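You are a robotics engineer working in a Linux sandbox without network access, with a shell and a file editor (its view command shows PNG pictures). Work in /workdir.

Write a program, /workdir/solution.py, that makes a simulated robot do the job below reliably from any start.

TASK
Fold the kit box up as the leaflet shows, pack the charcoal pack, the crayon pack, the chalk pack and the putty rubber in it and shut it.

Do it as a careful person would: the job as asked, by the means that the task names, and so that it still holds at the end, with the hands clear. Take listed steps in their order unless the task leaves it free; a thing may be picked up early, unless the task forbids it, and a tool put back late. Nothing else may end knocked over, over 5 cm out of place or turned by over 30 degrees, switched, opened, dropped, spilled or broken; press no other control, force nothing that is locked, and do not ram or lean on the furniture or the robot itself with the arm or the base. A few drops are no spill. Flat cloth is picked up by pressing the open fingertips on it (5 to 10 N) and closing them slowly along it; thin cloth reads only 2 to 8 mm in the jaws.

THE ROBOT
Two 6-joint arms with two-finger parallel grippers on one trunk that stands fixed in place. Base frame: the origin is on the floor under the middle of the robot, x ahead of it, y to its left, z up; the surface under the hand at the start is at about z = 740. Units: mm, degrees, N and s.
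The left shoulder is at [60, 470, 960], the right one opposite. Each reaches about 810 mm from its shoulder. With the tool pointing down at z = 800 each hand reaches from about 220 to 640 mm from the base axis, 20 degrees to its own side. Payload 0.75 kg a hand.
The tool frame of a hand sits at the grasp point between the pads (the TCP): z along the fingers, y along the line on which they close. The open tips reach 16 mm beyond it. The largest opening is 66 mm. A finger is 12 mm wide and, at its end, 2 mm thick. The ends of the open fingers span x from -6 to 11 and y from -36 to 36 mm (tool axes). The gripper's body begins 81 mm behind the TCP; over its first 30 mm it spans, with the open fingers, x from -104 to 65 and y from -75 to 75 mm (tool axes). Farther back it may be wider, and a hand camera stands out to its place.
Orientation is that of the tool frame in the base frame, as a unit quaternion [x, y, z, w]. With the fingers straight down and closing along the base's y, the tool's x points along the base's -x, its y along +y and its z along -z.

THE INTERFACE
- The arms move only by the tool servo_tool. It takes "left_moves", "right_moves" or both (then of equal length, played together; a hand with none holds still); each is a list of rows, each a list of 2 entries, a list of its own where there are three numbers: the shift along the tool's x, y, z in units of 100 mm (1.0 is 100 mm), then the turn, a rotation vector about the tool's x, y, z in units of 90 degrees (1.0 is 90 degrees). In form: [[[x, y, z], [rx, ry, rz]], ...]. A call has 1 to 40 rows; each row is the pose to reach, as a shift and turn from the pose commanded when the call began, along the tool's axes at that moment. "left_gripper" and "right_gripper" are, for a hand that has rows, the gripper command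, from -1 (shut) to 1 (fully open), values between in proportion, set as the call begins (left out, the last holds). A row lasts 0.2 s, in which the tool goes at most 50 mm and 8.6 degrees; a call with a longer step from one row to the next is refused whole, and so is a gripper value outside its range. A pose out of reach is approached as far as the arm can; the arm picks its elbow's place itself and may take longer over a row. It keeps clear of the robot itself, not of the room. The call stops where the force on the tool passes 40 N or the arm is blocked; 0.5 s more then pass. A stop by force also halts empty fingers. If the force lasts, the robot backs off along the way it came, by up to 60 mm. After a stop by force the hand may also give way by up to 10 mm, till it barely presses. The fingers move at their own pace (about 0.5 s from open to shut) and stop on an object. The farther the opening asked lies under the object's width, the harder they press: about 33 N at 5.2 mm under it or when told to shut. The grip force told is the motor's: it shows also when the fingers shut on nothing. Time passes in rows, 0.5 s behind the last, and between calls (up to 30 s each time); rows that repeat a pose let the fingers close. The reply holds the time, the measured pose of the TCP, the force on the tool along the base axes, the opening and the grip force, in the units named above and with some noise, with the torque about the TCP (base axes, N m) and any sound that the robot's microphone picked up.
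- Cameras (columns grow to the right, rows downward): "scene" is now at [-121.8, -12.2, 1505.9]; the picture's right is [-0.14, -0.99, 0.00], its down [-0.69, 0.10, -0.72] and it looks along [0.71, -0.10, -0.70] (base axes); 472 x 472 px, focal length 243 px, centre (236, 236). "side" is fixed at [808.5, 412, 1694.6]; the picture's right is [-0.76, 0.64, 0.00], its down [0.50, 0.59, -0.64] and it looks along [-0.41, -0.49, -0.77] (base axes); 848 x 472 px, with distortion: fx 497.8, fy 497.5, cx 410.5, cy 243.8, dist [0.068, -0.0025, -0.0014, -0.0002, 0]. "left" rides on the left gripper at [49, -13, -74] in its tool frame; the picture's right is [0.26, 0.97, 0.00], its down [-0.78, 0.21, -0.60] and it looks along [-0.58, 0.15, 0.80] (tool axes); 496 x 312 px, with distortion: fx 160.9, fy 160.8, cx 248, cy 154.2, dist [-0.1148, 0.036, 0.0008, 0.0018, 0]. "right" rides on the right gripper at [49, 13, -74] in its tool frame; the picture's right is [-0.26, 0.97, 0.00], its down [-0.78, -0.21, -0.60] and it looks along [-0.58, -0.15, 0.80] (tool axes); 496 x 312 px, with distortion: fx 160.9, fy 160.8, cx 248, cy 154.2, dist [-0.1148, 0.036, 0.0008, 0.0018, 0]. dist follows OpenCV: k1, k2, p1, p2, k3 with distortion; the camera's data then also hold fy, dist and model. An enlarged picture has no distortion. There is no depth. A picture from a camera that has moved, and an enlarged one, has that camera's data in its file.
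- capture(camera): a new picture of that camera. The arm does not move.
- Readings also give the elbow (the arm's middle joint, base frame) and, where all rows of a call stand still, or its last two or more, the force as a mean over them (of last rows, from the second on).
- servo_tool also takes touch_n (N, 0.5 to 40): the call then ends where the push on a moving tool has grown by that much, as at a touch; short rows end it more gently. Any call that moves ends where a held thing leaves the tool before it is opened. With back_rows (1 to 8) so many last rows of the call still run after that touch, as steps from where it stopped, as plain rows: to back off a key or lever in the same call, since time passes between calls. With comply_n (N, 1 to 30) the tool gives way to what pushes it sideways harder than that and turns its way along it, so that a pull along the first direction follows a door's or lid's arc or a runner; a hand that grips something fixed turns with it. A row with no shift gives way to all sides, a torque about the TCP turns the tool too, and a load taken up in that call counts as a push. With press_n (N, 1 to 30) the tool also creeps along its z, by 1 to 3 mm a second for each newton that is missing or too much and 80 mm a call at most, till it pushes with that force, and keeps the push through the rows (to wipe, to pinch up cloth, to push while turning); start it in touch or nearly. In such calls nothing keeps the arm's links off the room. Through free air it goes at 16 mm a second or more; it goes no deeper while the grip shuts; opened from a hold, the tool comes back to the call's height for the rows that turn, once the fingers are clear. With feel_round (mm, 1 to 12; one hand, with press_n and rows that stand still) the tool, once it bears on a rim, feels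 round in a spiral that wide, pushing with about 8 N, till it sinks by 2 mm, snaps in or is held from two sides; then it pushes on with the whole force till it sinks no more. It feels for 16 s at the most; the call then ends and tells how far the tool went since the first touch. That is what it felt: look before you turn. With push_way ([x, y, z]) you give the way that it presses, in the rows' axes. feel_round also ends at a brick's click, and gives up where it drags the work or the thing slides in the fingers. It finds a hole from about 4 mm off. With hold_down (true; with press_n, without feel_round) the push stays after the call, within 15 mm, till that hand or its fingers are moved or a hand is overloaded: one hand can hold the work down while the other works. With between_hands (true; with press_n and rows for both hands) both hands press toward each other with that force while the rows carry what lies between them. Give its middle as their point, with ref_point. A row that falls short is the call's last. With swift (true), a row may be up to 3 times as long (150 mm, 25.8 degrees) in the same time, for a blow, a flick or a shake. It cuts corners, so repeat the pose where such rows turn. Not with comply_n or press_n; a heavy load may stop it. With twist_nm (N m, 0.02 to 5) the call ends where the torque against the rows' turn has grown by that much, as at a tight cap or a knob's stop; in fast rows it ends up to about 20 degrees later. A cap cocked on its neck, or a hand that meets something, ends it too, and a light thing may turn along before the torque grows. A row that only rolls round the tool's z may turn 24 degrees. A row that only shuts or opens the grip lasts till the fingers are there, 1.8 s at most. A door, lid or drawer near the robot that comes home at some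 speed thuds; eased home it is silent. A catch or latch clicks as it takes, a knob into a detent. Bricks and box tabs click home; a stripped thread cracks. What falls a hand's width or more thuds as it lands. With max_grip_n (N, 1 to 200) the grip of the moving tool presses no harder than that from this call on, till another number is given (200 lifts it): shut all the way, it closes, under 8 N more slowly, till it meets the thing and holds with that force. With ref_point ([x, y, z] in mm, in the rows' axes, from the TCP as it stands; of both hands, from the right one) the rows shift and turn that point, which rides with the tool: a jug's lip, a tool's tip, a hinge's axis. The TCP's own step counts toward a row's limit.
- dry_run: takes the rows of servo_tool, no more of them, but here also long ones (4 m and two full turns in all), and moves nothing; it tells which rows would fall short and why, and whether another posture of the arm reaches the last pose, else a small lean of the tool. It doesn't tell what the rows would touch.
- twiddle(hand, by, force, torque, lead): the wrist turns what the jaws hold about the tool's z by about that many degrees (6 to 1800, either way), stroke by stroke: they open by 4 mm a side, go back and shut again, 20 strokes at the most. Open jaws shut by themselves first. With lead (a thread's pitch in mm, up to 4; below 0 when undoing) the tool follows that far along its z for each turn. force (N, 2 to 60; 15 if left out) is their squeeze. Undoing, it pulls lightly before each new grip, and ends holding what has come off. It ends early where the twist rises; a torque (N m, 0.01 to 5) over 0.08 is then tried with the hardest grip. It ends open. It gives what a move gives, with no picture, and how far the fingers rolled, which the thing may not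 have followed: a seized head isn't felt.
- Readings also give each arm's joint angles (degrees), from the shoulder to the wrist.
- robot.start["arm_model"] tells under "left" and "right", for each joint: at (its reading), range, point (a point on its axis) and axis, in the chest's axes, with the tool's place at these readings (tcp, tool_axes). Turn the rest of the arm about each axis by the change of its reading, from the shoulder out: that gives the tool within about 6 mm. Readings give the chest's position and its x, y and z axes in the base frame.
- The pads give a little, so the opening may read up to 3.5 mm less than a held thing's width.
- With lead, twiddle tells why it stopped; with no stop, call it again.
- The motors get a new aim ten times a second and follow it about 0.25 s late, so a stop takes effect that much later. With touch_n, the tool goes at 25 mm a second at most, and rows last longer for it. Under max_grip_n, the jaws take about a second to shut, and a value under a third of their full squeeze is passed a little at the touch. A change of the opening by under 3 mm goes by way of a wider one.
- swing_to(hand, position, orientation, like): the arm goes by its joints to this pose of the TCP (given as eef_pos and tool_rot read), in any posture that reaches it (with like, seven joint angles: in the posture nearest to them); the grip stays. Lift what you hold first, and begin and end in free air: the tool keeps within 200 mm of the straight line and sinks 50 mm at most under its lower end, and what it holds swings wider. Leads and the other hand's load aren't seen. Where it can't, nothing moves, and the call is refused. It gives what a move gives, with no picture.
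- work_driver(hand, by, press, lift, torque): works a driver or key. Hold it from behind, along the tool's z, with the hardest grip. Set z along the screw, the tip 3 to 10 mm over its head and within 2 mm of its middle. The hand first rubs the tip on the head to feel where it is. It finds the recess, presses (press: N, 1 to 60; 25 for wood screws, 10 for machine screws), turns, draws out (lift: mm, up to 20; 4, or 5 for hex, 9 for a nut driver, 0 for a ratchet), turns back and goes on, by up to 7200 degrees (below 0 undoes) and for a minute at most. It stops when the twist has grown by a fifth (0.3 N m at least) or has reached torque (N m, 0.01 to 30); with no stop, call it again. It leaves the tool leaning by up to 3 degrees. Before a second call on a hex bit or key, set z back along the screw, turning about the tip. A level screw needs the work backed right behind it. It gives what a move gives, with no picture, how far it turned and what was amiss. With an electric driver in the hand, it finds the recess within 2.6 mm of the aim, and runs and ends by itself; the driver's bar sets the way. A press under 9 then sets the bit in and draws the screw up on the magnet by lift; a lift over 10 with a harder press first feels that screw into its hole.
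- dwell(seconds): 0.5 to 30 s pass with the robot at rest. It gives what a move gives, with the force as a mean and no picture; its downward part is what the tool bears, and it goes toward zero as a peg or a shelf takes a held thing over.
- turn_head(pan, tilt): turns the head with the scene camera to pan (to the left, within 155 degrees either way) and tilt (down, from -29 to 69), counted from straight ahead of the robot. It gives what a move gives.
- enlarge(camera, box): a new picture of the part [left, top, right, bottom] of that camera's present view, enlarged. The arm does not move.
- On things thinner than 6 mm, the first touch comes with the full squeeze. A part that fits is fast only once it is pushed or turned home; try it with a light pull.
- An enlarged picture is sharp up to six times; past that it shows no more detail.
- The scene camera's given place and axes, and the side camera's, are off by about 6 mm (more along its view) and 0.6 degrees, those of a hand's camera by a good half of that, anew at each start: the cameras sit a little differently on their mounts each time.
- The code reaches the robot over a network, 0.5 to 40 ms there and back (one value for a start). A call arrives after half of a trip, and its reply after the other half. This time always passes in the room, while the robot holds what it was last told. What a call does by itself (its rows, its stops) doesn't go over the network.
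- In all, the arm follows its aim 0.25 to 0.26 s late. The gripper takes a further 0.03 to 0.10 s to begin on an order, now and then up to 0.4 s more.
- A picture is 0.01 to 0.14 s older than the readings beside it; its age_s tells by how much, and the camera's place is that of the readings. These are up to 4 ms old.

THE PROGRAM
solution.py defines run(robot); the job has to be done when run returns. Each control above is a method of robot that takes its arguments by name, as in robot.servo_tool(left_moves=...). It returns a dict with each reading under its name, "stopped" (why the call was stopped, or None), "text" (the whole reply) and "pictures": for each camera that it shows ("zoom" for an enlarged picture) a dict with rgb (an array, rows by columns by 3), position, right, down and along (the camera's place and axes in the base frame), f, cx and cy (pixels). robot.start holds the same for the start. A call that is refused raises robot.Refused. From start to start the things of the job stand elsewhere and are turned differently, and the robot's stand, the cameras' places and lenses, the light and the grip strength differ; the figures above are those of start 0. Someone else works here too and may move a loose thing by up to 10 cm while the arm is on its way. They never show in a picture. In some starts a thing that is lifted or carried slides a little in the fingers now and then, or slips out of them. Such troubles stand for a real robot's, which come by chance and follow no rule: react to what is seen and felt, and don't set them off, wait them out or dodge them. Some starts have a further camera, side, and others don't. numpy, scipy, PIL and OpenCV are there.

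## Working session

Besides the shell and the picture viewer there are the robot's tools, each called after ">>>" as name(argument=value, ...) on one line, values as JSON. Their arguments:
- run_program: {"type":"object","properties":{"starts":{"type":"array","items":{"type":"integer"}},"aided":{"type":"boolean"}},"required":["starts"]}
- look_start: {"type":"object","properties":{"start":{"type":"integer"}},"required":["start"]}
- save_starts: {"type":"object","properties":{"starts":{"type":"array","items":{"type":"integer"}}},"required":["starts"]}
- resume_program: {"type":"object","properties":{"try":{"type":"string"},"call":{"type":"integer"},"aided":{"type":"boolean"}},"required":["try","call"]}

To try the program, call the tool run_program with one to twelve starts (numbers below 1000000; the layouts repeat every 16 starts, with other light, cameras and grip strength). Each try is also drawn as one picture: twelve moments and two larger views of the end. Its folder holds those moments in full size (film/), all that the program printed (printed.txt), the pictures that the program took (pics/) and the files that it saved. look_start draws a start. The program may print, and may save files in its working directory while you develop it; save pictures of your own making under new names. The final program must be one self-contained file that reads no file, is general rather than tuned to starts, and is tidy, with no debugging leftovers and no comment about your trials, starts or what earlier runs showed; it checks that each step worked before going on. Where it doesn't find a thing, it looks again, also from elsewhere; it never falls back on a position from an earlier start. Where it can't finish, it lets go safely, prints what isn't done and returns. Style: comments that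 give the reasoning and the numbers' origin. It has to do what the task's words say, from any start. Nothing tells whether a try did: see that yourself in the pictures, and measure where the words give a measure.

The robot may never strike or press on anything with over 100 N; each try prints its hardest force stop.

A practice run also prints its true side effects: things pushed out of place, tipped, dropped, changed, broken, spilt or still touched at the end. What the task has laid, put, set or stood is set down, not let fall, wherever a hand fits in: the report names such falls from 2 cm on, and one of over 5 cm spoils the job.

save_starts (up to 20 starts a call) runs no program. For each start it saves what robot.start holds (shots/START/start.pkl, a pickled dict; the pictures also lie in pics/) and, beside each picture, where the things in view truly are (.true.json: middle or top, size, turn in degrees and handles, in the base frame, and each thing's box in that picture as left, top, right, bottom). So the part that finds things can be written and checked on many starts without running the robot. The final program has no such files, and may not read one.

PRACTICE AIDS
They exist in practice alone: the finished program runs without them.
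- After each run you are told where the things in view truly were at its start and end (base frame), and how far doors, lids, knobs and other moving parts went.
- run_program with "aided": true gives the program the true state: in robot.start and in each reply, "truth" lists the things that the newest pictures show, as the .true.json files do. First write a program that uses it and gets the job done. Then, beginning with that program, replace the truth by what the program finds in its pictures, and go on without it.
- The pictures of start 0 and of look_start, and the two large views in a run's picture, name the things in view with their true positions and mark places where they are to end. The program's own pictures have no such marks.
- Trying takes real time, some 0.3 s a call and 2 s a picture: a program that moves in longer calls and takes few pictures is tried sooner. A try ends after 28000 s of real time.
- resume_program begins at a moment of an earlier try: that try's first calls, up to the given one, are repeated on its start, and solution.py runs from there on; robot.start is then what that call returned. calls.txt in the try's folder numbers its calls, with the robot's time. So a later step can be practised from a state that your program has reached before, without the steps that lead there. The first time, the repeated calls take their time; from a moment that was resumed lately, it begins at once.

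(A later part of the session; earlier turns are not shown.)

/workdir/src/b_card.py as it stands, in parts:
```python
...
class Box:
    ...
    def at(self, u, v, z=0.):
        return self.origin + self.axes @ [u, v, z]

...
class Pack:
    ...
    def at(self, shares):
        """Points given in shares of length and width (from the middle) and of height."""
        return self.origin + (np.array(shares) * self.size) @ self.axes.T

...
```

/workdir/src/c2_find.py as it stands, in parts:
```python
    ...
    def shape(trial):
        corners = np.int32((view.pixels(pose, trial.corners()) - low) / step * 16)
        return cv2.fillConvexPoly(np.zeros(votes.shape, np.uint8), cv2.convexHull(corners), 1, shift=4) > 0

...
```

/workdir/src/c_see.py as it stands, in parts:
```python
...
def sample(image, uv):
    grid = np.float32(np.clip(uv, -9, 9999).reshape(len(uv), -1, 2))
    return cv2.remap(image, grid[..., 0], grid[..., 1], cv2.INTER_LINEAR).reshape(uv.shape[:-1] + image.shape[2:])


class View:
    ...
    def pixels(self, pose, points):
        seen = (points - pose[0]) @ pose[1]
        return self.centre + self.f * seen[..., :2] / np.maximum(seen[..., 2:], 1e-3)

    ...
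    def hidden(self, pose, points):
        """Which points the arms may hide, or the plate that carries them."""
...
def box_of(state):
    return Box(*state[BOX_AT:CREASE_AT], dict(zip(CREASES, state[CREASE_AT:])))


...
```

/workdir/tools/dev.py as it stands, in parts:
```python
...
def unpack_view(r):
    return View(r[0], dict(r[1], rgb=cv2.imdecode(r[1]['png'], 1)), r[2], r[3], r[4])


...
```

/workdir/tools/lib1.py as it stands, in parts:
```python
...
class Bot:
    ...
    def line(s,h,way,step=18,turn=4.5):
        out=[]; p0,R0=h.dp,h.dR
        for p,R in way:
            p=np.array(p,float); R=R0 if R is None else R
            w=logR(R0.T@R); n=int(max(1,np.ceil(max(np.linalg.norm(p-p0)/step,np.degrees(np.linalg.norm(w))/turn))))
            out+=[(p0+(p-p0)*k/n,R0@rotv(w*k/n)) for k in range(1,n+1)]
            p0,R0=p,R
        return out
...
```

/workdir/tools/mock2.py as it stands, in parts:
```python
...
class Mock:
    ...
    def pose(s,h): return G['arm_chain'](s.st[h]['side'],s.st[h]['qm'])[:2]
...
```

```bash
cd /workdir; ls runs/072_start400 | head -80 | tr '\n' ' '; ls runs/072_start400/pics | wc -l; ls shots/0/pics; python - <<'E'
import json
d=json.load(open('shots/0/pics/000_scene.true.json'))
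for t in (d if isinstance(d,list) else d.get('things',d)): print(t)
E
```

```text
calls.txt film film.png look0033.pkl look0040.pkl look0084.pkl look0109.pkl look0130.pkl look0154.pkl look0176.pkl look0199.pkl look0222.pkl look0245.pkl look0268.pkl look0291.pkl look0311.pkl look0333.pkl look0354.pkl look0391.pkl look0410.pkl look0436.pkl look0455.pkl look0481.pkl look0500.pkl look0526.pkl look0545.pkl look0571.pkl look0590.pkl look0616.pkl look0635.pkl look0661.pkl marks.pkl pack0042.pkl pack0053.pkl pack0055.pkl pack0066.pkl pics printed.txt solution.py trace.txt 430
000_left.json
000_left.png
000_left.true.json
000_right.json
000_right.png
000_right.true.json
000_scene.json
000_scene.png
000_scene.true.json
000_side.json
000_side.png
000_side.true.json
{'name': 'kit box', 'centre': [452.0, -152.0, 741.0], 'size': [193.0, 203.0, 3.0], 'yaw': -159.0, 'tilt': 0, 'foot_top_z': [740.0, 743.0], 'box': [218, 246, 288, 301]}
{'name': 'charcoal pack', 'centre': [364.0, 344.0, 749.0], 'size': [135.0, 36.0, 18.0], 'yaw': 132.0, 'tilt': 0, 'foot_top_z': [740.0, 758.0], 'box': [93, 289, 135, 325]}
{'name': 'kit box inside', 'top': [452.0, -154.0, 743.0], 'size': [166.0, 166.0], 'yaw': -159.0}
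{'name': 'crayon pack', 'centre': [479.0, 149.0, 748.0], 'size': [98.0, 52.0, 17.0], 'yaw': 43.0, 'tilt': 0, 'foot_top_z': [740.0, 757.0], 'box': [160, 262, 188, 285]}
{'name': 'chalk pack', 'centre': [350.0, -507.0, 750.0], 'size': [86.0, 44.0, 20.0], 'yaw': 50.0, 'tilt': 0, 'foot_top_z': [740.0, 760.0], 'box': [338, 271, 365, 292]}
{'name': 'putty rubber', 'centre': [405.0, -616.0, 749.0], 'size': [46.0, 40.0, 18.0], 'yaw': -128.0, 'tilt': 0, 'foot_top_z': [740.0, 758.0], 'box': [363, 259, 379, 273]}
{'name': 'kit box inner wall', 'centre': [386.0, 24.0, 741.0], 'handles': [[380.0, 41.0, 741.0]], 'moves': 'turns', 'axis': [0.94, 0.35, 0.0], 'pivot': [395.0, -1.0, 741.0], 'now': 0.0, 'shut_open': [90.0, 0.0], 'box': [193, 270, 226, 314]}
{'name': 'kit box wall top', 'centre': [396.0, -4.0, 741.0], 'moves': 'turns', 'axis': [0.94, 0.35, 0.0], 'pivot': [398.0, -7.0, 741.0], 'now': -0.0, 'shut_open': [90.0, 0.0], 'box': [205, 269, 228, 308]}
{'name': 'kit box front wall', 'centre': [407.0, -32.0, 741.0], 'moves': 'turns', 'axis': [0.94, 0.35, 0.0], 'pivot': [416.0, -57.0, 741.0], 'now': -0.0, 'shut_open': [90.0, 0.0], 'box': [206, 264, 242, 309]}
{'name': 'kit box right front ear', 'centre': [292.0, -76.0, 741.0], 'handles': [[288.0, -53.0, 741.0]], 'moves': 'turns', 'axis': [0.94, 0.35, 0.0], 'pivot': [301.0, -103.0, 741.0], 'now': -0.0, 'shut_open': [90.0, 0.0], 'box': [228, 302, 250, 319]}
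{'name': 'kit box left front ear', 'centre': [522.0, 11.0, 741.0], 'handles': [[504.0, 28.0, 741.0]], 'moves': 'turns', 'axis': [0.94, 0.35, 0.0], 'pivot': [533.0, -17.0, 741.0], 'now': -0.0, 'shut_open': [90.0, 0.0], 'box': [201, 255, 218, 269]}
{'name': 'kit box right side', 'centre': [336.0, -195.0, 741.0], 'moves': 'turns', 'axis': [-0.35, 0.94, 0.0], 'pivot': [361.0, -186.0, 741.0], 'now': 0.0, 'shut_open': [90.0, 0.0], 'box': [242, 279, 297, 314]}
{'name': 'kit box right lid wing', 'centre': [435.0, -430.0, 741.0], 'handles': [[424.0, -447.0, 741.0]], 'moves': 'turns', 'axis': [-0.35, 0.94, 0.0], 'pivot': [454.0, -420.0, 741.0], 'now': 0.0, 'shut_open': [90.0, 0.0], 'box': [301, 255, 339, 276]}
{'name': 'kit box right back ear', 'centre': [381.0, -315.0, 741.0], 'handles': [[393.0, -334.0, 741.0]], 'moves': 'turns', 'axis': [-0.94, -0.35, 0.0], 'pivot': [370.0, -287.0, 741.0], 'now': 0.0, 'shut_open': [90.0, 0.0], 'box': [289, 274, 307, 289]}
{'name': 'kit box lid', 'centre': [540.0, -387.0, 741.0], 'moves': 'turns', 'axis': [-0.94, -0.35, 0.0], 'pivot': [506.0, -297.0, 741.0], 'now': 0.0, 'shut_open': [90.0, 0.0], 'box': [272, 228, 336, 273]}
{'name': 'kit box left side', 'centre': [567.0, -109.0, 741.0], 'moves': 'turns', 'axis': [0.35, -0.94, 0.0], 'pivot': [542.0, -118.0, 741.0], 'now': 0.0, 'shut_open': [90.0, 0.0], 'box': [213, 239, 260, 263]}
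```

```bash
cd /workdir; ls runs/072_start400/pics | grep -i "^3[5-9].*png" | tr '\n' ' '; grep -n "" runs/072_start400/calls.txt | sed -n 360,380p | cut -c1-200; grep -l "click" runs/*/trace.txt runs/*/printed.txt 2>/dev/null | tr '\n' ' '
```

```text
351_right.png 353_zoom.png 354_left.png 361_zoom.png 369_scene.png 370_zoom.png 372_left.png 374_right.png 377_zoom.png 378_right.png 382_zoom.png 385_zoom.png 391_scene.png 392_zoom.png 394_left.png 396_right.png 399_zoom.png 360:360 742.6 s servo_tool
361:361 747.8 s servo_tool
362:362 749.0 s servo_tool
363:363 750.1 s servo_tool
364:364 751.7 s servo_tool
365:365 751.8 s enlarge
366:366 752.9 s servo_tool
367:367 755.6 s servo_tool
368:368 755.6 s enlarge
369:369 757.0 s servo_tool
370:370 758.7 s servo_tool
371:371 760.1 s servo_tool
372:372 761.5 s servo_tool
373:373 763.2 s servo_tool
374:374 764.5 s servo_tool
375:375 766.1 s servo_tool
376:376 767.7 s servo_tool
377:377 767.7 s enlarge
378:378 769.1 s servo_tool
379:379 772.2 s servo_tool
380:380 774.1 s servo_tool
runs/067_start4/trace.txt runs/072_start405/trace.txt 
```

```bash
cd /workdir; grep -B12 -A6 "click" runs/067_start4/trace.txt | cut -c1-200; ls runs/072_start400/pics/ | grep zoom.png | tr '\n' ' ' | cut -c1-900
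```

```text
[236] l upright: err [-1.6  0.3  0.2] F [-10.4   8.4  -5.2] w 8.5 g 22.5 front=90.0 top=68.5 inner=111.5 box [428.0, 78.0, 741.0] 180.0 0
[238] l eased: err [-0.4  0.4  0.9] F [-6.9  4.8 -0.1] w 9.7 g 11.3 front=89.9 top=69.3 inner=109.4 box [428.0, 79.0, 741.0] 180.0 0
STOP 239 stopped in row 1 (left hand): the held thing left the tool; the commanded pose is now the measured one
[241] l down 10: err [ 4.1 -0.7 -9. ] F [ 3.3 -1.8  2.9] w 9.3 g 1.4 front=89.9 top=71.7 inner=108.4 box [427.0, 79.0, 741.0] 180.0 0
[243] l down 20: err [  4.7  -0.5 -10.4] F [-4.9  5.2 11.2] w 9.4 g 1.7 front=89.8 top=74.4 inner=105.7 box [427.0, 79.0, 741.0] 180.0 0
[245] l up: err [ 4.3  0.2 -7.7] F [-2.4  3.4 -8.7] w 9.9 g 3.4 front=89.7 top=74.0 inner=105.1 box [426.0, 80.0, 745.0] 180.0 2
[247] l up: err [ 4.3  0.6 -8.5] F [ -0.6   0.9 -11. ] w 9.9 g 2.2 front=89.8 top=74.3 inner=105.9 box [427.0, 79.0, 748.0] 180.0 4
[249] l down: err [ 5.2 -1.  -9.4] F [ 2.5 -0.3  5.2] w 9.2 g 2.4 front=89.8 top=75.0 inner=105.3 box [426.0, 80.0, 741.0] 180.0 0
STOP 250 stopped in row 4 (left hand): the held thing left the tool; the commanded pose is now the measured one
[252] l down: err [ 3.6 -1.5 -5.3] F [ 4.3 -1.9 -3.7] w 9.5 g 1.7 front=89.7 top=79.4 inner=100.8 box [427.0, 80.0, 741.0] 180.0 0
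[254] l opened: err [ 1.3 -0.6 -3.3] F [-0.4  0.8 -3.2] w 26.6 g 0.0 front=89.6 top=78.9 inner=100.2 box [427.0, 80.0, 741.0] 180.0 0
[256] l out: err [ 0.7 -0.7 -2.9] F [ 1.5 -0.3 -5.1] w 66.1 g 0.1 front=89.6 top=78.9 inner=100.2 box [427.0, 81.0, 741.0] 180.0 0
TEXT 258 ['heard: click, click']
[260] l pressed 14: err [ 0.6  0.3 -0.8] F [ 2.1 -1.8 16.8] w 29.8 g 0.0 front=90.4 top=81.4 inner=97.7 box [427.0, 81.0, 741.0] 180.0 0
[262] l pressed 28: err [ 0.6  0.1 -1.7] F [-4.3  1.6 28.6] w 29.8 g 0.1 front=90.2 top=89.4 inner=89.8 box [427.0, 81.0, 741.0] 180.0 0
[264] l waited: err [ 0.6 -0.  -1.7] F [-3.2  2.9 29. ] w 29.8 g 0.0 front=90.1 top=89.5 inner=89.7 box [427.0, 81.0, 741.0] 180.0 0
[266] l off: err [ 0.8 -0.3 -2.9] F [ 0.2 -1.3 -5.6] w 30.2 g 0.2 front=89.5 top=89.7 inner=89.6 box [427.0, 81.0, 741.0] 180.0 0
[270] update True box [426.3  81.7] -180.0 true [428.0, 81.0] 180.0 tilt 0 | side+ 90/90 | side- 92/90 | front ear+ 90/90 | front ear- 90/90 | back ear+ -16/-16 | back ear- -38/-38 | front 90/90 | top
== MARK 270 t=497 real=68 front
008_zoom.png 045_zoom.png 086_zoom.png 099_zoom.png 107_zoom.png 116_zoom.png 129_zoom.png 143_zoom.png 154_zoom.png 163_zoom.png 173_zoom.png 181_zoom.png 188_zoom.png 196_zoom.png 205_zoom.png 213_zoom.png 222_zoom.png 230_zoom.png 237_zoom.png 247_zoom.png 254_zoom.png 261_zoom.png 271_zoom.png 278_zoom.png 285_zoom.png 295_zoom.png 302_zoom.png 309_zoom.png 319_zoom.png 326_zoom.png 334_zoom.png 338_zoom.png 339_zoom.png 347_zoom.png 353_zoom.png 361_zoom.png 370_zoom.png 377_zoom.png 382_zoom.png 385_zoom.png 392_zoom.png 399_zoom.png 407_zoom.png 410_zoom.png 420_zoom.png 430_zoom.png 437_zoom.png 441_zoom.png 442_zoom.png 449_zoom.png 456_zoom.png 461_zoom.png 476_zoom.png 483_zoom.png 487_zoom.png 488_zoom.png 495_zoom.png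 502_zoom.png 507_zoom.png 522_zoom.png 529_zoom.png 533_zoom.png 534_zoom.png 541_zoom.png 548_zoom.png 553_zoom.png 567_zoom.png 574_zoom.png 578_zoom.png 579
```

```bash
cd /workdir; cat tools/load.py; cat src/a_geom.py; sed -n 1,140p src/c_see.py
```

```text
import glob
SRC=''.join(open(f).read() for f in [f'/workdir/src/{n}.py' for n in 'a_geom b_card c_see c2_find d_move d2_look'.split()]+sorted(glob.glob('/workdir/src/[e-z]_*.py')))
exec(SRC)
import pickle, json, time
np.set_printoptions(precision=1,suppress=True,linewidth=200)
def truth_of(n):
    T={}
    for f in glob.glob(f'/workdir/shots/{n}/pics/*.true.json'):
        for t in json.load(open(f))['things']: T[t['name']]=t
    return T
"""Folds the kit box, packs the four packs in it and shuts it.

Lengths are in mm, angles in degrees, forces in N.  Positions are true ones in the base frame; the arms' readings
are corrected by a calibration that is made on the flat blank at the beginning.
"""
from collections import Counter, namedtuple
from copy import copy
from functools import partial
from itertools import product

import cv2
import numpy as np
from scipy.spatial.transform import Rotation

TABLE = 740.
PLATE = 185., 838.                                   # x and z of the front edge of the plate that carries the arms
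UP = np.array([0., 0., 1.])


class Trouble(Exception):
    """A step did not go as planned.  The hands withdraw and the step is planned anew from a fresh look."""


class NoWay(Trouble):
    """Something stands in a hand's way."""


class NoPlan(Trouble):
    """The hands cannot do a step where the things are now.  Nothing has moved."""


def unit(v):
    v = np.asarray(v, float)
    return v / np.linalg.norm(v)


def sind(a):
    return np.sin(np.radians(a))


def cosd(a):
    return np.cos(np.radians(a))


def wrap(a, period=360.):
    return (a + period / 2) % period - period / 2


def turn(vector):
    """Rotation matrix of a rotation vector in degrees."""
    return Rotation.from_rotvec(np.radians(vector)).as_matrix()


def turn_of(R):
    return np.degrees(Rotation.from_matrix(R).as_rotvec())


def about_y(a):
    c, s = cosd(a), sind(a)
    return np.array([[c, 0, s], [0, 1, 0], [-s, 0, c]])


def about_z(a):
    c, s = cosd(a), sind(a)
    return np.array([[c, -s, 0], [s, c, 0], [0, 0, 1]])


def tool_frame(z, y):
    """Tool orientation with the fingers along z, closing as nearly along y as they can."""
    z = unit(z)
    y = unit(y - np.dot(y, z) * z)
    return np.column_stack([np.cross(y, z), y, z])


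# ---------------------------------------------------------------------------------------------------- the arms
# Link lengths and joint ranges (less a little) are those of robot.start["arm_model"]; the wrist is kept off its
# straight, singular posture.  "side" is +1 for the left arm and -1 for the right one, whose rolling joints count
# the other way round.
UPPER_ARM = np.array([59.55, 0., 300.])
FOREARM = 300.
WRIST_TO_TCP = 199.7
JOINT_RANGE = np.array([[-172, 172], [-102, 68], [4, 176], [-150, 150], [10, 122], [-168, 168.]])
STIFFNESS = np.array([8., 5.2, 7.5, 1.8, 3.4, 1.])   # N m per degree by which a joint trails its command


def shoulder(side):
    return np.array([60., 470. * side, 960.])


def arm_chain(side, q):
    """TCP, tool orientation, and each joint's axis and a point on it."""
    A = about_z(-side * q[0])
    B = A @ about_y(q[1])
    C = B @ about_y(q[2])
    D = C @ about_z(-side * q[3])
    R = D @ about_y(q[4]) @ about_z(-side * q[5])
    s = shoulder(side)
    elbow = s + B @ UPPER_ARM
    wrist = elbow + FOREARM * C[:, 2]
    axes = np.array([-side * UP, A[:, 1], A[:, 1], -side * C[:, 2], D[:, 1], -side * R[:, 2]])
    return wrist + WRIST_TO_TCP * R[:, 2], R, axes, np.array([s, s, elbow, wrist, wrist, wrist])


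def arm_joints(side, p, R):
    """Joint angles for a pose with the wrist bent down, and their margin to the ends of range and reach."""
    w = p - WRIST_TO_TCP * R[:, 2] - shoulder(side)
    upper, kink = np.linalg.norm(UPPER_ARM), np.degrees(np.arctan2(UPPER_ARM[0], UPPER_ARM[2]))
    reach = np.linalg.norm(w)
    bend = np.degrees(np.arccos(np.clip((reach ** 2 - upper ** 2 - FOREARM ** 2) / (2 * upper * FOREARM), -1, 1)))
    pan = np.degrees(np.arctan2(w[1], w[0]))
    lift = np.degrees(np.arctan2(np.hypot(w[0], w[1]), w[2])
                      - np.arctan2(FOREARM * sind(bend), upper + FOREARM * cosd(bend)))
    M = (about_z(pan) @ about_y(lift + bend)).T @ R
    q = np.r_[-side * pan, lift - kink, bend + kink, np.degrees(
        [-side * np.arctan2(M[1, 2], M[0, 2]), np.arccos(np.clip(M[2, 2], -1, 1)),
         -side * np.arctan2(M[2, 1], -M[2, 0])])]
    # The last 10 mm of reach leave the elbow nearly straight; 3 mm of reach count as a degree.
    return q, min(np.min(q - JOINT_RANGE[:, 0]), np.min(JOINT_RANGE[:, 1] - q), (596 - reach) / 3)


def joint_load(side, q):
    """Degrees by which gravity pulls each joint off its command, and half the play that its friction leaves.

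    The factors (degrees per metre of lever) were fitted to readings against commands in free air.
    """
    _, R, axes, at = arm_chain(side, q)
    elbow, wrist = at[2], at[3]
    hand = wrist + 100 * R[:, 2]

    def lever(i, point):
        d = point - at[i]
        return (axes[i, 1] * d[0] - axes[i, 0] * d[1]) / 1000

    sag = np.array([0, .32 * lever(1, elbow) + 1.23 * lever(1, wrist) + 1.46 * lever(1, hand),
                    .28 * lever(2, wrist) + 1.07 * lever(2, hand), 4.3 * lever(3, hand), 2.1 * lever(4, hand), 0])
    return sag, np.array([.16, .28 + 1.7 * abs(lever(1, hand)), .42, .17, .28, .18])


def fingertip(y=0.):
    """Middle of a fingertip's end in the tool frame; y is half the opening, signed for the finger meant."""
    return np.array([2.5, y, 16.])


FINGER = ((2, 10, 6), (4, -8, 12), (8, -35, 19), (12, -65, 25))     # spheres: outward of the pad, along z, radius


def hand_spheres(side, p, R, opening):
    """Centres and radii of spheres that cover the gripper (the interface gives its size) and the forearm."""
    y = opening / 2
    parts = np.array([[0, s * (y + d), z, r] for s in (1, -1) for d, z, r in FINGER]
                     + [[0, 50, -100, 27], [0, -50, -100, 27], [0, 0, -108, 38], [48, 0, -82, 22], [-76, 0, -108, 32],
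                        [-42, 0, -118, 30], [0, 0, -155, 42], [0, 0, -200, 40]], float)
    at = arm_chain(side, arm_joints(side, p, R)[0])[3]
    forearm = [at[3] + (at[2] - at[3]) * k for k in (.2, .4, .6, .8, 1)]
    return np.vstack([p + parts[:, :3] @ R.T, forearm]), np.r_[parts[:, 3], [38] * 5]


def gap_between(a, b):
    """Gap between the spheres of two arms, less the 18 mm that the robot itself keeps between them."""
    return np.min(np.linalg.norm(a[0][:, None] - b[0], axis=2) - a[1][:, None] - b[1]) - 18


# ---------------------------------------------------------------------------------------------------- seeing
# One vector holds all that is estimated from pictures.  For each arm: six joint zeros, then shift and turn of its
# camera on the gripper.  Then shift and turn of the scene camera, x, y and yaw of the box, and its crease angles.
ARM_AT = {'left': 0, 'right': 12}
SCENE_AT, BOX_AT, CREASE_AT = 24, 30, 33
# Spreads to begin with, from the errors that the interface names; the wrist's zeros are the least sure.
SPREAD = np.r_[[1.2, 1.2, 1.2, 3, 2, 3, 4, 4, 4, .2, .2, .2] * 2, [5] * 3, [.5] * 3, 10, 10, 3, [.3] * len(CREASES)]
FLEX = np.array([0, 0, .4, 0, 0, 0])                 # what the links bend, as a share of the joints' sag
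# Warmth, greenness and lightness (see View) less those of the card; so taken they hardly change with light and camera.
COLOURS = {'card': (0, 0, -.15), 'table': (-.38, -.01, -.3), 'paper': (-.2, -.01, .3), 'charcoal pack': (-.24, -.01, -.8),
           'crayon pack': (.12, -.15, -.25), 'chalk pack': (-.25, .12, -.4), 'putty rubber': (.2, .07, -.1)}
KINDS = list(COLOURS)
TABLE_WARMTH = COLOURS['table'][0]


def true_joints(side, q, zero):
    return q + zero + FLEX * joint_load(side, q)[0]


def sample(image, uv):
    grid = np.float32(np.clip(uv, -9, 9999).reshape(len(uv), -1, 2))
    return cv2.remap(image, grid[..., 0], grid[..., 1], cv2.INTER_LINEAR).reshape(uv.shape[:-1] + image.shape[2:])


class View:
    """A picture, freed of distortion, with its camera as the robot tells it."""

    def __init__(self, camera, picture, joints, spheres, tint=None):
        self.camera, self.joints, self.spheres = camera, joints, spheres
        self.rgb, self.f = picture['rgb'], picture['f']
        self.centre = np.array([picture['cx'], picture['cy']]) - .5
        if 'dist' in picture:
            lens = np.array([[self.f, 0, self.centre[0]], [0, picture['fy'], self.centre[1]], [0, 0, 1]])
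            border = np.array([60, 30])              # straightening a wide lens spreads the picture
            self.centre = self.centre + border
            plain = np.array([[self.f, 0, self.centre[0]], [0, self.f, self.centre[1]], [0, 0, 1]])
            size = tuple(int(n) for n in np.array(self.rgb.shape[1::-1]) + 2 * border)
            maps = cv2.initUndistortRectifyMap(lens, np.array(picture['dist'], float), None, plain, size, cv2.CV_32FC1)
            self.rgb = cv2.remap(self.rgb, *maps, cv2.INTER_LINEAR)
        self.size = np.array(self.rgb.shape[1::-1])
        left, _, right = np.linalg.svd(np.column_stack([picture['right'], picture['down'], picture['along']]))
        self.told = np.array(picture['position'], float), left @ right
        smooth = cv2.GaussianBlur(np.float32(self.rgb), (0, 0), .6)
        red, green, blue = cv2.split(smooth)
        colours = np.dstack([(red - blue) / (red + blue + 16), (2 * green - red - blue) / (2 * green + red + blue + 32),
                             np.log(smooth.mean(2) + 8)])
        # The colour cast differs between cameras.  Unless it is known, the card's colour is taken from the warm part
        # of the table's middle, or else a usual one.
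        if tint is None:
            spots = sample(colours, self.pixels(self.told, np.array(list(product(range(230, 570, 8), range(-400, 400, 8),
                                                                                 [TABLE])))))
            warm = spots[spots[:, 0] > .13]
            tint = np.median(warm, 0) if len(warm) > 30 else np.array([.27, .01, 4.95])
        self.tint, self.colours = tint, np.float32(colours - tint)

    def pose(self, state):
        """The camera's true place and axes according to a state."""
        eye, axes = self.told
        if self.camera == 'scene':
            return eye + state[SCENE_AT:SCENE_AT + 3], turn(state[SCENE_AT + 3:SCENE_AT + 6]) @ axes
        arm, side = state[ARM_AT[self.camera]:][:12], 1 if self.camera == 'left' else -1
        p0, R0 = arm_chain(side, self.joints)[:2]
        p, R = arm_chain(side, true_joints(side, self.joints, arm[:6]))[:2]
        return p + R @ ((eye - p0) @ R0 + arm[6:9]), R @ turn(arm[9:]) @ R0.T @ axes

    def moved(self, joints, spheres):
        """This hand camera's view as it would be from other joint readings, for planning (the picture is the old one)."""
        side, view = 1 if self.camera == 'left' else -1, copy(self)
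        (p0, R0), (p, R) = arm_chain(side, self.joints)[:2], arm_chain(side, joints)[:2]
        view.joints, view.spheres = joints, spheres
        view.told = p + R @ R0.T @ (self.told[0] - p0), R @ R0.T @ self.told[1]
        return view

    def unknowns(self):
        return range(SCENE_AT, BOX_AT) if self.camera == 'scene' else range(ARM_AT[self.camera], ARM_AT[self.camera] + 12)

    def pixels(self, pose, points):
        seen = (points - pose[0]) @ pose[1]
        return self.centre + self.f * seen[..., :2] / np.maximum(seen[..., 2:], 1e-3)

    def rays(self, pose, pixels):
        """Rays through pixels, scaled to a depth of 1 mm."""
        return np.c_[(pixels - self.centre) / self.f, np.ones(len(pixels))] @ pose[1].T

    def kinds(self, pixels):
        """For each pixel the number of the nearest colour, or -1 where it is black or outside the picture."""
        colours = sample(self.colours, pixels)
        # Shadows change the lightness far more than the rest.
        nearest = np.argmin(np.sum(((colours[..., None, :] - list(COLOURS.values())) / [.05, .035, .35]) ** 2, -1), -1)
        inside = np.all((pixels >= 0) & (pixels <= self.size - 1), -1)
        return np.where(inside & (colours[..., 2] > -2.5), nearest, -1)

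    def hidden(self, pose, points):
        """Which points the arms may hide, or the plate that carries them."""
        centres, radii = self.spheres[0] - pose[0], self.spheres[1]
        apart = np.linalg.norm(centres, axis=1)
        sight = points - pose[0]
        far = np.linalg.norm(sight, axis=1)[:, None]
        along = sight @ centres.T / far
        over_plate = points[:, 0] - sight[:, 0] * (PLATE[1] - points[:, 2]) / np.maximum(-sight[:, 2], 1) < PLATE[0] + 4
        return over_plate | np.any(
            (apart > 1.3 * radii) & (along > 0) & (along < far) & (apart ** 2 - along ** 2 < radii ** 2), 1)


def box_of(state):
    return Box(*state[BOX_AT:CREASE_AT], dict(zip(CREASES, state[CREASE_AT:])))


class Outline:
    """The box's edge points that a view should show against the table, each with the line of pixels across it."""

    def __init__(self, view, pose, box):
        points, outward, normal = box.edges()
        depth = (points - pose[0]) @ pose[1][:, 2]
        middle = view.pixels(pose, points)
        along = view.pixels(pose, points + np.cross(normal, outward)) - middle
        across = np.c_[along[:, 1], -along[:, 0]] / np.maximum(np.linalg.norm(along, axis=1), 1e-6)[:, None]
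        across *= np.sign(np.sum(across * (view.pixels(pose, points + outward) - middle), 1) + 1e-9)[:, None]
        # Of the card's two faces, the one that lies farther out in the picture makes the outline.
        thick = np.sum(across * (view.pixels(pose, points + HALF * normal) - middle), 1)
        face = np.where(thick > 0, HALF, -HALF)
        pixel = middle + np.abs(thick)[:, None] * across
        keep = np.nonzero((depth > 25) & np.all((pixel > 3) & (pixel < view.size - 4), 1)
                          & ~view.hidden(pose, points))[0]
        step = np.clip(5 * view.f / depth[keep], 3, 8)[:, None] * across[keep]
        own, near, far = (box.first_hit(pose[0], view.rays(pose, p)) - depth[keep]
                          for p in (middle[keep] - .3 * step, pixel[keep] + .4 * step, pixel[keep] + step))
        free = (own > -12) & np.isinf(near) & np.isinf(far)
        self.index = i = keep[free]
        self.face, self.pixel, self.across, self.found = face[i], pixel[i], across[i], pixel[i]

    def evidence(self, view, offsets):
        """How much the picture looks like the edge at each of these half-pixel offsets across it."""
        steps = np.arange(offsets[0] - 4, offsets[-1] + 4.1, .5)
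        line = self.pixel[:, None] + steps[None, :, None] * self.across[:, None]
        warmth, _, light = np.moveaxis(sample(view.colours, line), 2, 0)
        k = np.arange(len(offsets)) + 8

        def mean(profile, first, last):
            total = np.c_[np.zeros(len(profile)), np.cumsum(profile, 1)]
```

```bash
cd /workdir; export OMP_NUM_THREADS=1 OPENBLAS_NUM_THREADS=1; cat > tools/ld.py <<'E'
exec(open('/workdir/tools/load.py').read())
exec(open('/workdir/tools/dev.py').read())
E
cat > /tmp/slots.py <<'E'
exec(open('/workdir/tools/ld.py').read())
out=[]
for s in (400,405,407,413):
    f=sorted(glob.glob(f'/workdir/runs/072_start{s}/look*.pkl'))[0]
    r=pickle.load(open(f,'rb')); st=r['after']; b=box_of(st)
    best=[]
    for pv in r['views']:
        v=unpack_view(pv); pose=v.pose(st)
        for u0 in (52,-52):
            c=b.at(u0,-95,3); px=v.pixels(pose,c[None])[0]; d=(c-pose[0])@pose[1][:,2]
            if d<=0 or np.any(px<30) or np.any(px>v.size-30) or v.hidden(pose,c[None])[0]: continue
            U,V=np.meshgrid(np.arange(u0-30,u0+30,.2),np.arange(-110,-80,.2))
            P=b.origin+np.stack([U,V,0*U+3],-1)@b.axes.T
            im=sample(v.rgb,v.pixels(pose,P.reshape(-1,3)).reshape(U.shape+(2,))).copy()
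            for vv in (-101.5,-94.7,-90): cv2.line(im,(0,int((vv+110)*5)),(20,int((vv+110)*5)),(255,0,0))
            best.append((d/v.f,im))
    best.sort(key=lambda e:e[0]); print([round(e[0],2) for e in best])
    out.append(np.hstack([e[1] for e in best[:4]]))
w=min(o.shape[1] for o in out)
cv2.imwrite('/workdir/pics/m.png',np.vstack([o[:,:w] for o in out])[...,::-1])
E
python /tmp/slots.py
```

```text
[np.float64(0.82), np.float64(1.12), np.float64(1.27), np.float64(1.31), np.float64(1.35), np.float64(1.38), np.float64(1.39), np.float64(1.4), np.float64(1.57), np.float64(1.57), np.float64(1.77), np.float64(1.92), np.float64(2.19), np.float64(2.34), np.float64(2.55), np.float64(2.81)]
[np.float64(0.64), np.float64(0.99), np.float64(1.2), np.float64(1.39), np.float64(1.43), np.float64(1.47), np.float64(1.49), np.float64(1.6), np.float64(1.68), np.float64(1.73), np.float64(1.77), np.float64(1.79), np.float64(1.82), np.float64(1.95), np.float64(2.08)]
[np.float64(0.9), np.float64(0.92), np.float64(0.95), np.float64(1.13), np.float64(1.19), np.float64(1.22), np.float64(1.23), np.float64(1.4), np.float64(1.41), np.float64(1.49), np.float64(1.51), np.float64(1.7), np.float64(2.27), np.float64(3.35), np.float64(3.64)]
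[np.float64(0.95), np.float64(1.0), np.float64(1.03), np.float64(1.17), np.float64(1.26), np.float64(1.35), np.float64(1.42), np.float64(1.44), np.float64(1.57), np.float64(1.82), np.float64(1.83), np.float64(1.99), np.float64(3.13), np.float64(3.24)]
```

View /workdir/pics/m.png

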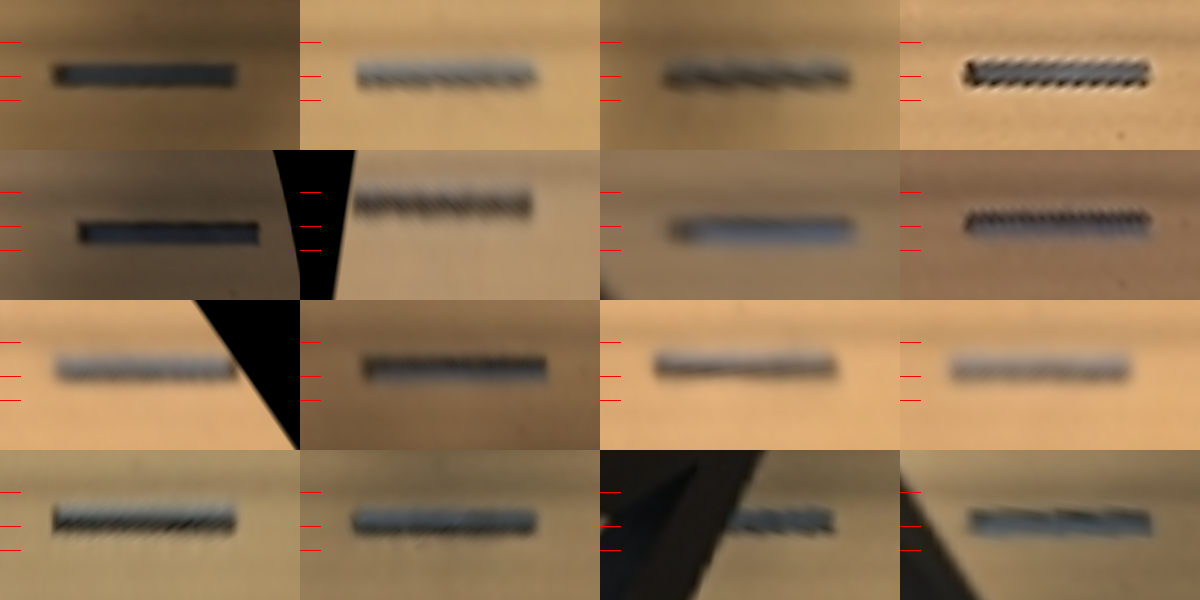

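```bash
cd /workdir; for r in 060 061 062 063 064 065 066 067; do f=runs/${r}_start4/trace.txt; [ -f $f ] || f=runs/${r}_start4/printed.txt; echo "## $r"; grep "top=" $f | sed 's/ box .*//; s/front=//; s/ top=/\//; s/ inner=/\//; s/  */ /g; s/\[ /[/g' | cut -c1-120 | tail -14; done 2>&1 | head -110
```

```text
## 060
[273] l stage 6.00 (11): err [0.4 3.8 9.8] F [14.1 -7.9 18.4] w 20.8 g 12.0 90.4/29.5/126.2 front ear+=89.9 front ear-=8
[275] l pinched: err [-0.6 0.3 5.2] F [11.5 -8.9 12.1] w 10.8 g 18.0 90.5/50.6/123.7 front ear+=90.0 front ear-=90.0 sid
[279] r on top: err [1. -0.8 1.9] F [2.3 8.6 8.4] w 0.0 g 16.9 90.5/58.9/120.5 front ear+=90.0 front ear-=90.0 side+=87.
[281] r pressed 8: err [1.4 -2.3 0.9] F [2.4 5.1 12. ] w 0.0 g 17.2 90.5/59.5/120.0 front ear+=90.0 front ear-=90.0 side
[283] r pressed 16: err [1.4 -2.4 0.8] F [2.5 7.5 18.7] w 0.0 g 16.9 90.5/59.7/119.7 front ear+=90.0 front ear-=90.0 sid
## 061
## 062
## 063
[215] l lift 2: err [1.2 0.1 -0.6] F [2.9 -1.7 -7.9] w 54.2 g 0.8 21.8/8.1/18.2 front ear+=83.3 front ear-=82.8 side+=87
[217] l lift 4: err [-0.5 2.5 0.7] F [5.8 -4.8 3. ] w 53.9 g 0.2 79.5/7.1/17.2 front ear+=88.2 front ear-=88.5 side+=85.
[228] l stage 2.00 (47): err [-0.2 -0.5 -1.6] F [3.6 -3.4 -2.4] w 46.3 g 0.0 90.3/4.1/13.3 front ear+=90.0 front ear-=89
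[230] l stage 3.00 (47): err [-1.2 -2.9 -3.1] F [7.3 -8.5 5.6] w 46.3 g 0.1 90.7/36.1/26.1 front ear+=92.6 front ear-=93
[232] l stage 4.00 (47): err [-2. -1.9 0.3] F [7. -5.6 7.3] w 46.8 g 0.5 90.7/65.2/46.3 front ear+=95.7 front ear-=95.1 
[234] l stage 4.50 (42): err [-0.6 -1.4 -2. ] F [6.4 -4.2 5.9] w 42.6 g 1.2 88.3/81.0/45.4 front ear+=90.6 front ear-=90
[236] l stage 5.00 (37): err [-0.2 -1.2 -1.5] F [4.7 -4.5 5.7] w 36.5 g 3.6 88.0/91.9/45.1 front ear+=89.6 front ear-=89
[239] l stage 5.50 (32): err [0.9 -1.6 -1.6] F [6.2 -5.3 3.8] w 30.7 g 2.7 88.5/96.5/50.4 front ear+=89.6 front ear-=89.
[242] l stage 6.00 (26): err [0.3 -1.2 -0.6] F [6.2 -5.6 3.8] w 24.9 g 1.8 88.8/96.8/59.6 front ear+=89.5 front ear-=89.
[244] l stage 6.50 (18): err [0.5 2. 1.7] F [6.4 -4.2 5.1] w 21.4 g 13.5 88.9/96.3/63.8 front ear+=89.6 front ear-=89.6 
[246] l stage 7.00 (10): err [1.5 5.7 2.5] F [6.2 -0.8 3.8] w 21.5 g 18.2 88.9/95.9/64.4 front ear+=89.6 front ear-=89.6
[248] l pinched: err [1.4 5.7 2.5] F [6.8 -2.8 4.4] w 21.5 g 22.9 88.9/95.3/65.2 front ear+=89.6 front ear-=89.6 side+=9
[250] l pressed: err [1.2 5.6 2.4] F [0.5 2.1 19.2] w 21.1 g 21.7 88.9/94.4/66.5 front ear+=89.6 front ear-=89.6 side+=9
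[252] l opened: err [4.1 4.4 -4.7] F [-0.4 5.4 1. ] w 25.0 g 5.7 88.9/96.0/64.2 front ear+=89.6 front ear-=89.6 side+=90
## 064
[272] l tilt 4 push 10: err [-0.5 -1.7 -1.1] F [11.2 -7.8 13.4] w 8.3 g 23.0 90.5/58.3/121.0
[274] l tilt 10 push 10: err [-0.4 -2.1 -1.5] F [10.9 -9.8 12.6] w 9.8 g 23.0 90.5/59.6/119.9
[276] l tilt 16 push 10: err [-0.8 -3.4 -1.9] F [11.3 -12.5 10.6] w 12.7 g 22.6 90.5/60.1/119.4
[278] l tilt 0 push 0: err [-0.6 -1.1 -2.8] F [-10.5 8.7 -4.5] w 8.4 g 23.1 90.5/59.5/120.0
[280] l tilt 0 push 30: err [-0.6 -1.3 -3. ] F [-5.4 4.3 10.7] w 8.4 g 23.1 90.5/59.5/120.0
[282] l eased: err [1.5 0.1 -4.5] F [-4.5 5. -5.3] w 14.0 g 0.9 90.2/53.0/119.3
[285] r on top: err [-0.5 -1.7 3.9] F [3.1 7.4 4.9] w 0.0 g 17.2 90.4/51.9/121.1
[287] r pressed 8: err [0.4 -2.8 3.2] F [-0.2 -1.4 10.2] w 0.0 g 17.4 89.5/53.9/112.6
[289] r pressed 16: err [-0. -2.8 2.6] F [-0.9 -1.4 14.9] w 0.0 g 16.9 89.9/59.2/113.9
[291] r pressed 22: err [0.3 -2.5 2.1] F [2.2 3. 18.8] w 0.0 g 17.3 89.8/64.6/105.8
[293] r pressed 28: err [0.9 -2.5 0.6] F [0.6 -0.6 23. ] w 0.0 g 17.1 90.4/66.7/105.0
[295] l closed: err [-1.8 0.5 2. ] F [-4.4 3.9 0.1] w 9.7 g 4.0 90.3/67.4/111.2
[297] l opened: err [-1.9 0.5 2.3] F [-0.3 1.9 -3. ] w 24.0 g 0.5 90.4/65.8/99.1
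[299] l unpressed: err [-1.9 1. 2.7] F [0.1 0.8 -1.9] w 24.0 g 0.9 88.3/53.3/100.6
## 065
[230] l rolled: err [-0.1 -0.7 -1.4] F [2.4 -2.4 5.6] w 37.2 g 3.5 87.7/87.8/49.5
[232] l low 39: err [0.2 0.6 2.5] F [9.6 -7.7 4.6] w 39.9 g 2.8 88.6/96.3/50.3
[234] l pinched: err [-1.7 1.2 5.4] F [-1.9 1.8 -1.5] w 9.3 g 22.9 90.4/69.8/110.2
[236] l upright: err [-1.9 0.3 3.9] F [-7.6 6.1 4.7] w 8.3 g 22.7 90.0/70.0/110.1
[238] l opened: err [-0.4 0. 3.1] F [-4.3 3.4 -1.8] w 26.7 g 0.0 89.8/69.6/108.6
[240] l out: err [-1.1 0.5 0.1] F [1.6 -0.3 -5.9] w 66.0 g 0.1 89.8/69.6/108.6
## 066
[232] l low 39: err [-0.2 0.9 2.7] F [8.6 -8.8 4.4] w 39.7 g 3.1 88.8/96.3/50.2
[234] l pinched: err [-1.7 1.1 5.3] F [-0.6 0. -2.2] w 9.3 g 22.7 90.5/70.0/110.1
[236] l upright: err [-2. 0.2 3.6] F [-8.8 6.6 3.4] w 8.5 g 21.2 90.0/70.1/109.9
[238] l opened: err [-0.5 0.7 3.6] F [-1.1 2.6 -2.4] w 26.3 g 0.0 89.8/69.6/108.6
[240] l out: err [-1. 0.5 -0.1] F [1.3 0.2 -5.2] w 65.9 g 0.2 89.8/69.6/108.5
[244] l pressed 8: err [0.3 0.8 0.5] F [2.4 -2.7 13. ] w 29.9 g 0.2 89.8/69.7/108.2
[246] l pressed 14: err [0.3 0.8 0.4] F [-1. -0.2 18.5] w 29.9 g 0.1 89.8/69.8/108.1
[248] l pressed 20: err [0.2 0.8 0.4] F [-3.4 2.9 24.8] w 29.9 g 0.2 89.8/69.9/108.0
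[250] l pressed 26: err [0.1 0.8 0.3] F [-6.9 3.6 29.4] w 29.9 g 0.0 89.8/69.9/108.0
[252] l pressed 32: err [0.2 0.7 0.3] F [1.8 -3.1 27.7] w 29.9 g 0.1 89.7/70.0/107.9
[254] l waited: err [0.2 0.7 0.3] F [1.8 -2.9 29. ] w 30.0 g 0.0 89.7/70.0/107.7
[256] l off: err [0.9 1.5 -0.4] F [0.9 -0. -5.6] w 30.1 g 0.0 89.7/69.8/107.8
## 067
[236] l upright: err [-1.6 0.3 0.2] F [-10.4 8.4 -5.2] w 8.5 g 22.5 90.0/68.5/111.5
[238] l eased: err [-0.4 0.4 0.9] F [-6.9 4.8 -0.1] w 9.7 g 11.3 89.9/69.3/109.4
[241] l down 10: err [4.1 -0.7 -9. ] F [3.3 -1.8 2.9] w 9.3 g 1.4 89.9/71.7/108.4
[243] l down 20: err [4.7 -0.5 -10.4] F [-4.9 5.2 11.2] w 9.4 g 1.7 89.8/74.4/105.7
[245] l up: err [4.3 0.2 -7.7] F [-2.4 3.4 -8.7] w 9.9 g 3.4 89.7/74.0/105.1
[247] l up: err [4.3 0.6 -8.5] F [-0.6 0.9 -11. ] w 9.9 g 2.2 89.8/74.3/105.9
[249] l down: err [5.2 -1. -9.4] F [2.5 -0.3 5.2] w 9.2 g 2.4 89.8/75.0/105.3
[252] l down: err [3.6 -1.5 -5.3] F [4.3 -1.9 -3.7] w 9.5 g 1.7 89.7/79.4/100.8
[254] l opened: err [1.3 -0.6 -3.3] F [-0.4 0.8 -3.2] w 26.6 g 0.0 89.6/78.9/100.2
[256] l out: err [0.7 -0.7 -2.9] F [1.5 -0.3 -5.1] w 66.1 g 0.1 89.6/78.9/100.2
[260] l pressed 14: err [0.6 0.3 -0.8] F [2.1 -1.8 16.8] w 29.8 g 0.0 90.4/81.4/97.7
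[262] l pressed 28: err [0.6 0.1 -1.7] F [-4.3 1.6 28.6] w 29.8 g 0.1 90.2/89.4/89.8
[264] l waited: err [0.6 -0. -1.7] F [-3.2 2.9 29. ] w 29.8 g 0.0 90.1/89.5/89.7
[266] l off: err [0.8 -0.3 -2.9] F [0.2 -1.3 -5.6] w 30.2 g 0.2 89.5/89.7/89.6
```

```bash
cd /workdir; for s in 400 406 413; do echo "#### $s"; grep -v "^==\|confirm\|STOP" runs/072_start$s/trace.txt | sed 's/front ear/fe/g; s/back ear/be/g; s/side/s/g; s/  */ /g; s/\[ /[/g; s/\.0\b//g; s/: e \[.*\] w [0-9]*//' | awk '/held|look|squared|lift 4|rolled/' | cut -c1-170 | awk '{print} /rolled/{exit}'; done
```

```text
#### 400
[33] look [459. -151.] -159 err [6.9 1.4] -0.2
[40] look [459. -151.] -159 err [7.2 1.4] -0.2
[84] look [428. 42.] -177 err [5.8 0.7] 0.5
[109] look [410. 38.] -175 err [5.5 1.2] 0.4 | s- 8/9
[130] look [410. 38.] -175 err [5.7 1.2] 0.3
[143] l held 153 by 22 N s-=149
[154] look [408. 40.] -174 err [6.3 0.9] 0.4 | s- 89/88 | fe- -16/-16 | be- -16/-16
[176] look [420. 45.] -174 err [5.8 1.8] -0 | s+ 10/11
[188] r held 153 by 13.6 N s+=150
[199] look [422. 44.] -174 err [6.6 1.1] 0.2 | s+ 88/88 | fe+ -18/-19 | be+ -18/-19
[211] r held 141 by -2.2 N be-=140 s-=84
[222] look [422. 43.] -174 err [6.4 0.3] 0.2 | s- 89/78 FIX | be- 79/82
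[234] l held 141 by -4 N fe-=145 s-=80
[245] look [422. 44.] -174 err [6.5 0.8] 0.2 | s- 82/80 | fe- 85/86
[257] r held 141 by -1.9 N be+=141 s+=85
[268] look [422. 44.] -174 err [6.4 0.7] 0.3 | s+ 88/84 | be+ 84/84
[280] l held 141 by -1.1 N fe+=142 s+=86
[291] look [422. 43.] -174 err [6. 1.3] 0.3 | fe+ 84/83
[299] r squared s+=92 s-=92
[300] l squared s+=92 s-=92
[311] look [420. 45.] -173 err [6.3 0.9] 0.6 | s+ 88/89 | s- 82/88
[333] look [422. 38.] -174 err [7. 0.5] 0.5 | s- 82/88 | inner 6/6
[343] l lift 4 front=81 top=7 inner=14 fe+=88 fe-=89 s+=86 s-=87
[354] look [421. 38.] -173 err [6.3 1.2] 0.6 | s+ 88/86 | s- 82/87 | front 42/43 | inner 8/9
[365] l rolled front=89 top=96 inner=40
#### 406
[33] look [376. 60.] 176 err [-0.9 -1. ] 0.3
[40] look [375. 60.] 176 err [-1.5 -0.8] 0.3
[76] look [375. 61.] 176 err [-1.7 -0.4] 0.3
[109] look [393. 60.] 179 err [-2. -0.8] 0.2
[131] look [375. 60.] 183 err [-2.3 -0.8] -0.4 | s- 10/10
[143] l held 153 by 22 N s-=147
[154] look [372. 63.] 184 err [-1.7 -0.5] -0.1 | s- 87/86 | fe- -12/-12 | be- -12/-12
[172] look [410. 60.] 175 err [-1.6 0.1] -0.5
[194] look [421. 54.] 174 err [-1.7 0.2] 0.2 | s+ 4/4
[216] look [433. 50.] 174 err [-1.9 0.1] -0.2 | s+ 9/13
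[228] l held 153 by 12.9 N s+=154
[239] look [435. 49.] 174 err [-1.3 0.2] -0.5 | s+ 91/90 | fe+ -27/-28 | be+ -28/-28
[251] l held 141 by -0.8 N fe-=142 s-=83
[262] look [435. 50.] 174 err [-1.9 -0.3] -0.5 | s- 87/81 | fe- 81/84
[281] look [435. 50.] 174 err [-2.1 0.5] -0.5 | s- 87/81 | fe+ 1/4
[293] l held 141 by -2.2 N fe+=142 s+=87
[305] look [435. 51.] 174 err [-1.7 0. ] -0.5 | s+ 91/87 | s- 87/81 | fe+ 82/83
[324] look [435. 51.] 174 err [-1.9 -0.6] -0.4 | s+ 91/91 | s- 87/81 | be+ 2/3
[336] r held 141 by -0.8 N be+=142 s+=88
[347] look [435. 52.] 174 err [-2.3 -0.2] -0.4 | s+ 91/88 | s- 87/81 | be+ 85/83
[365] look [426. 91.] 170 err [-1.5 -0.3] 0.2 | s+ 91/87 | s- 87/81
[383] look [413. 90.] 170 err [-2.1 0.4] 0.4 | s+ 91/87 | s- 87/81
[395] r held 141 by -0.4 N be-=143 s-=83
[406] look [413. 90.] 170 err [-2.3 0.1] -0.6 | s+ 91/87 | s- 87/79 FIX | be- 84/84
[413] r squared s+=92 s-=92
[414] l squared s+=92 s-=92
[425] look [413. 91.] 171 err [-2.5 -0.5] -0.4 | s+ 91/91 | s- 88/87
[447] look [412. 80.] 171 err [-1.8 -0.1] -0.3 | inner 4/5
[469] look [411. 71.] 171 err [-2. 0.] -0.2 | inner 7/8
[479] l lift 4 front=80 top=6 inner=18 fe+=88 fe-=88 s+=87 s-=85
[490] look [411. 71.] 171 err [-2.5 -0.3] -0.2 | s+ 91/87 | front 40/42 | top 6/1 FIX | inner 11/12
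[500] l rolled front=91 top=54 inner=80
#### 413
[33] look [376. -12.] -167 err [2.7 -4.1] 0
[40] look [376. -12.] -167 err [2.8 -4.1] 0
[106] look [412. 55.] -178 err [2.6 -4.4] 0.2
[128] look [397. 52.] -175 err [2.1 -4.4] 0 | s- 7/7
[140] l held 153 by 22 N s-=151
[151] look [397. 54.] -174 err [2.5 -4.3] 0 | s- 90/88 | fe- -20/-20 | be- -21/-20
[173] look [406. 58.] -174 err [2.4 -4.3] -0.6
[195] look [419. 60.] -174 err [2.7 -4.5] -0.3 | s+ 7/9
[207] r held 153 by 17.1 N s+=148
[219] look [424. 61.] -174 err [3.7 -5.4] -0.2 | s+ 87/87 | fe+ -14/-14 | be+ -14/-14
[238] look [424. 61.] -174 err [3.8 -5.4] -0.2 | be- 4/3
[257] look [425. 61.] -174 err [3.7 -5.7] -0.2 | fe- 4/3
[269] l held 141 by -0.9 N fe-=142 s-=83
[280] look [425. 62.] -174 err [3.7 -4.8] -0.2 | s- 90/80 FIX | fe- 81/84
[292] r held 141 by -1 N be+=140 s+=84
[304] look [426. 61.] -174 err [3.7 -5. ] -0.2 | s+ 87/84 | be+ 85/82
[316] l held 141 by -1.6 N fe+=142 s+=84
[328] look [426. 61.] -174 err [3.5 -5.7] -0.2 | s+ 87/84 | fe+ 82/83
[346] look [426. 60.] -179 err [2.7 -4.9] -0.5 | s+ 87/84
[358] r held 141 by 1.3 N be-=142 s-=83
[369] look [426. 60.] -179 err [3.4 -5. ] -0.5 | s+ 87/84 | s- 82/82 | be- 85/83
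[376] r squared s+=92 s-=92
[377] l squared s+=92 s-=92
[388] look [427. 62.] -178 err [3.6 -5.4] -0.7 | s+ 87/88 | s- 82/89 FIX
[410] look [429. 48.] -178 err [3.3 -5.6] -0.7 | inner 6/6
[420] l lift 4 front=83 top=7 inner=13 fe+=89 fe-=89 s+=85 s-=86
[431] look [430. 49.] -178 err [2.5 -4.9] -0.6 | s+ 87/85 | s- 91/86 | front 42/44 | top 5/1 FIX | inner 8/8
[441] l rolled front=91 top=52 inner=81
```

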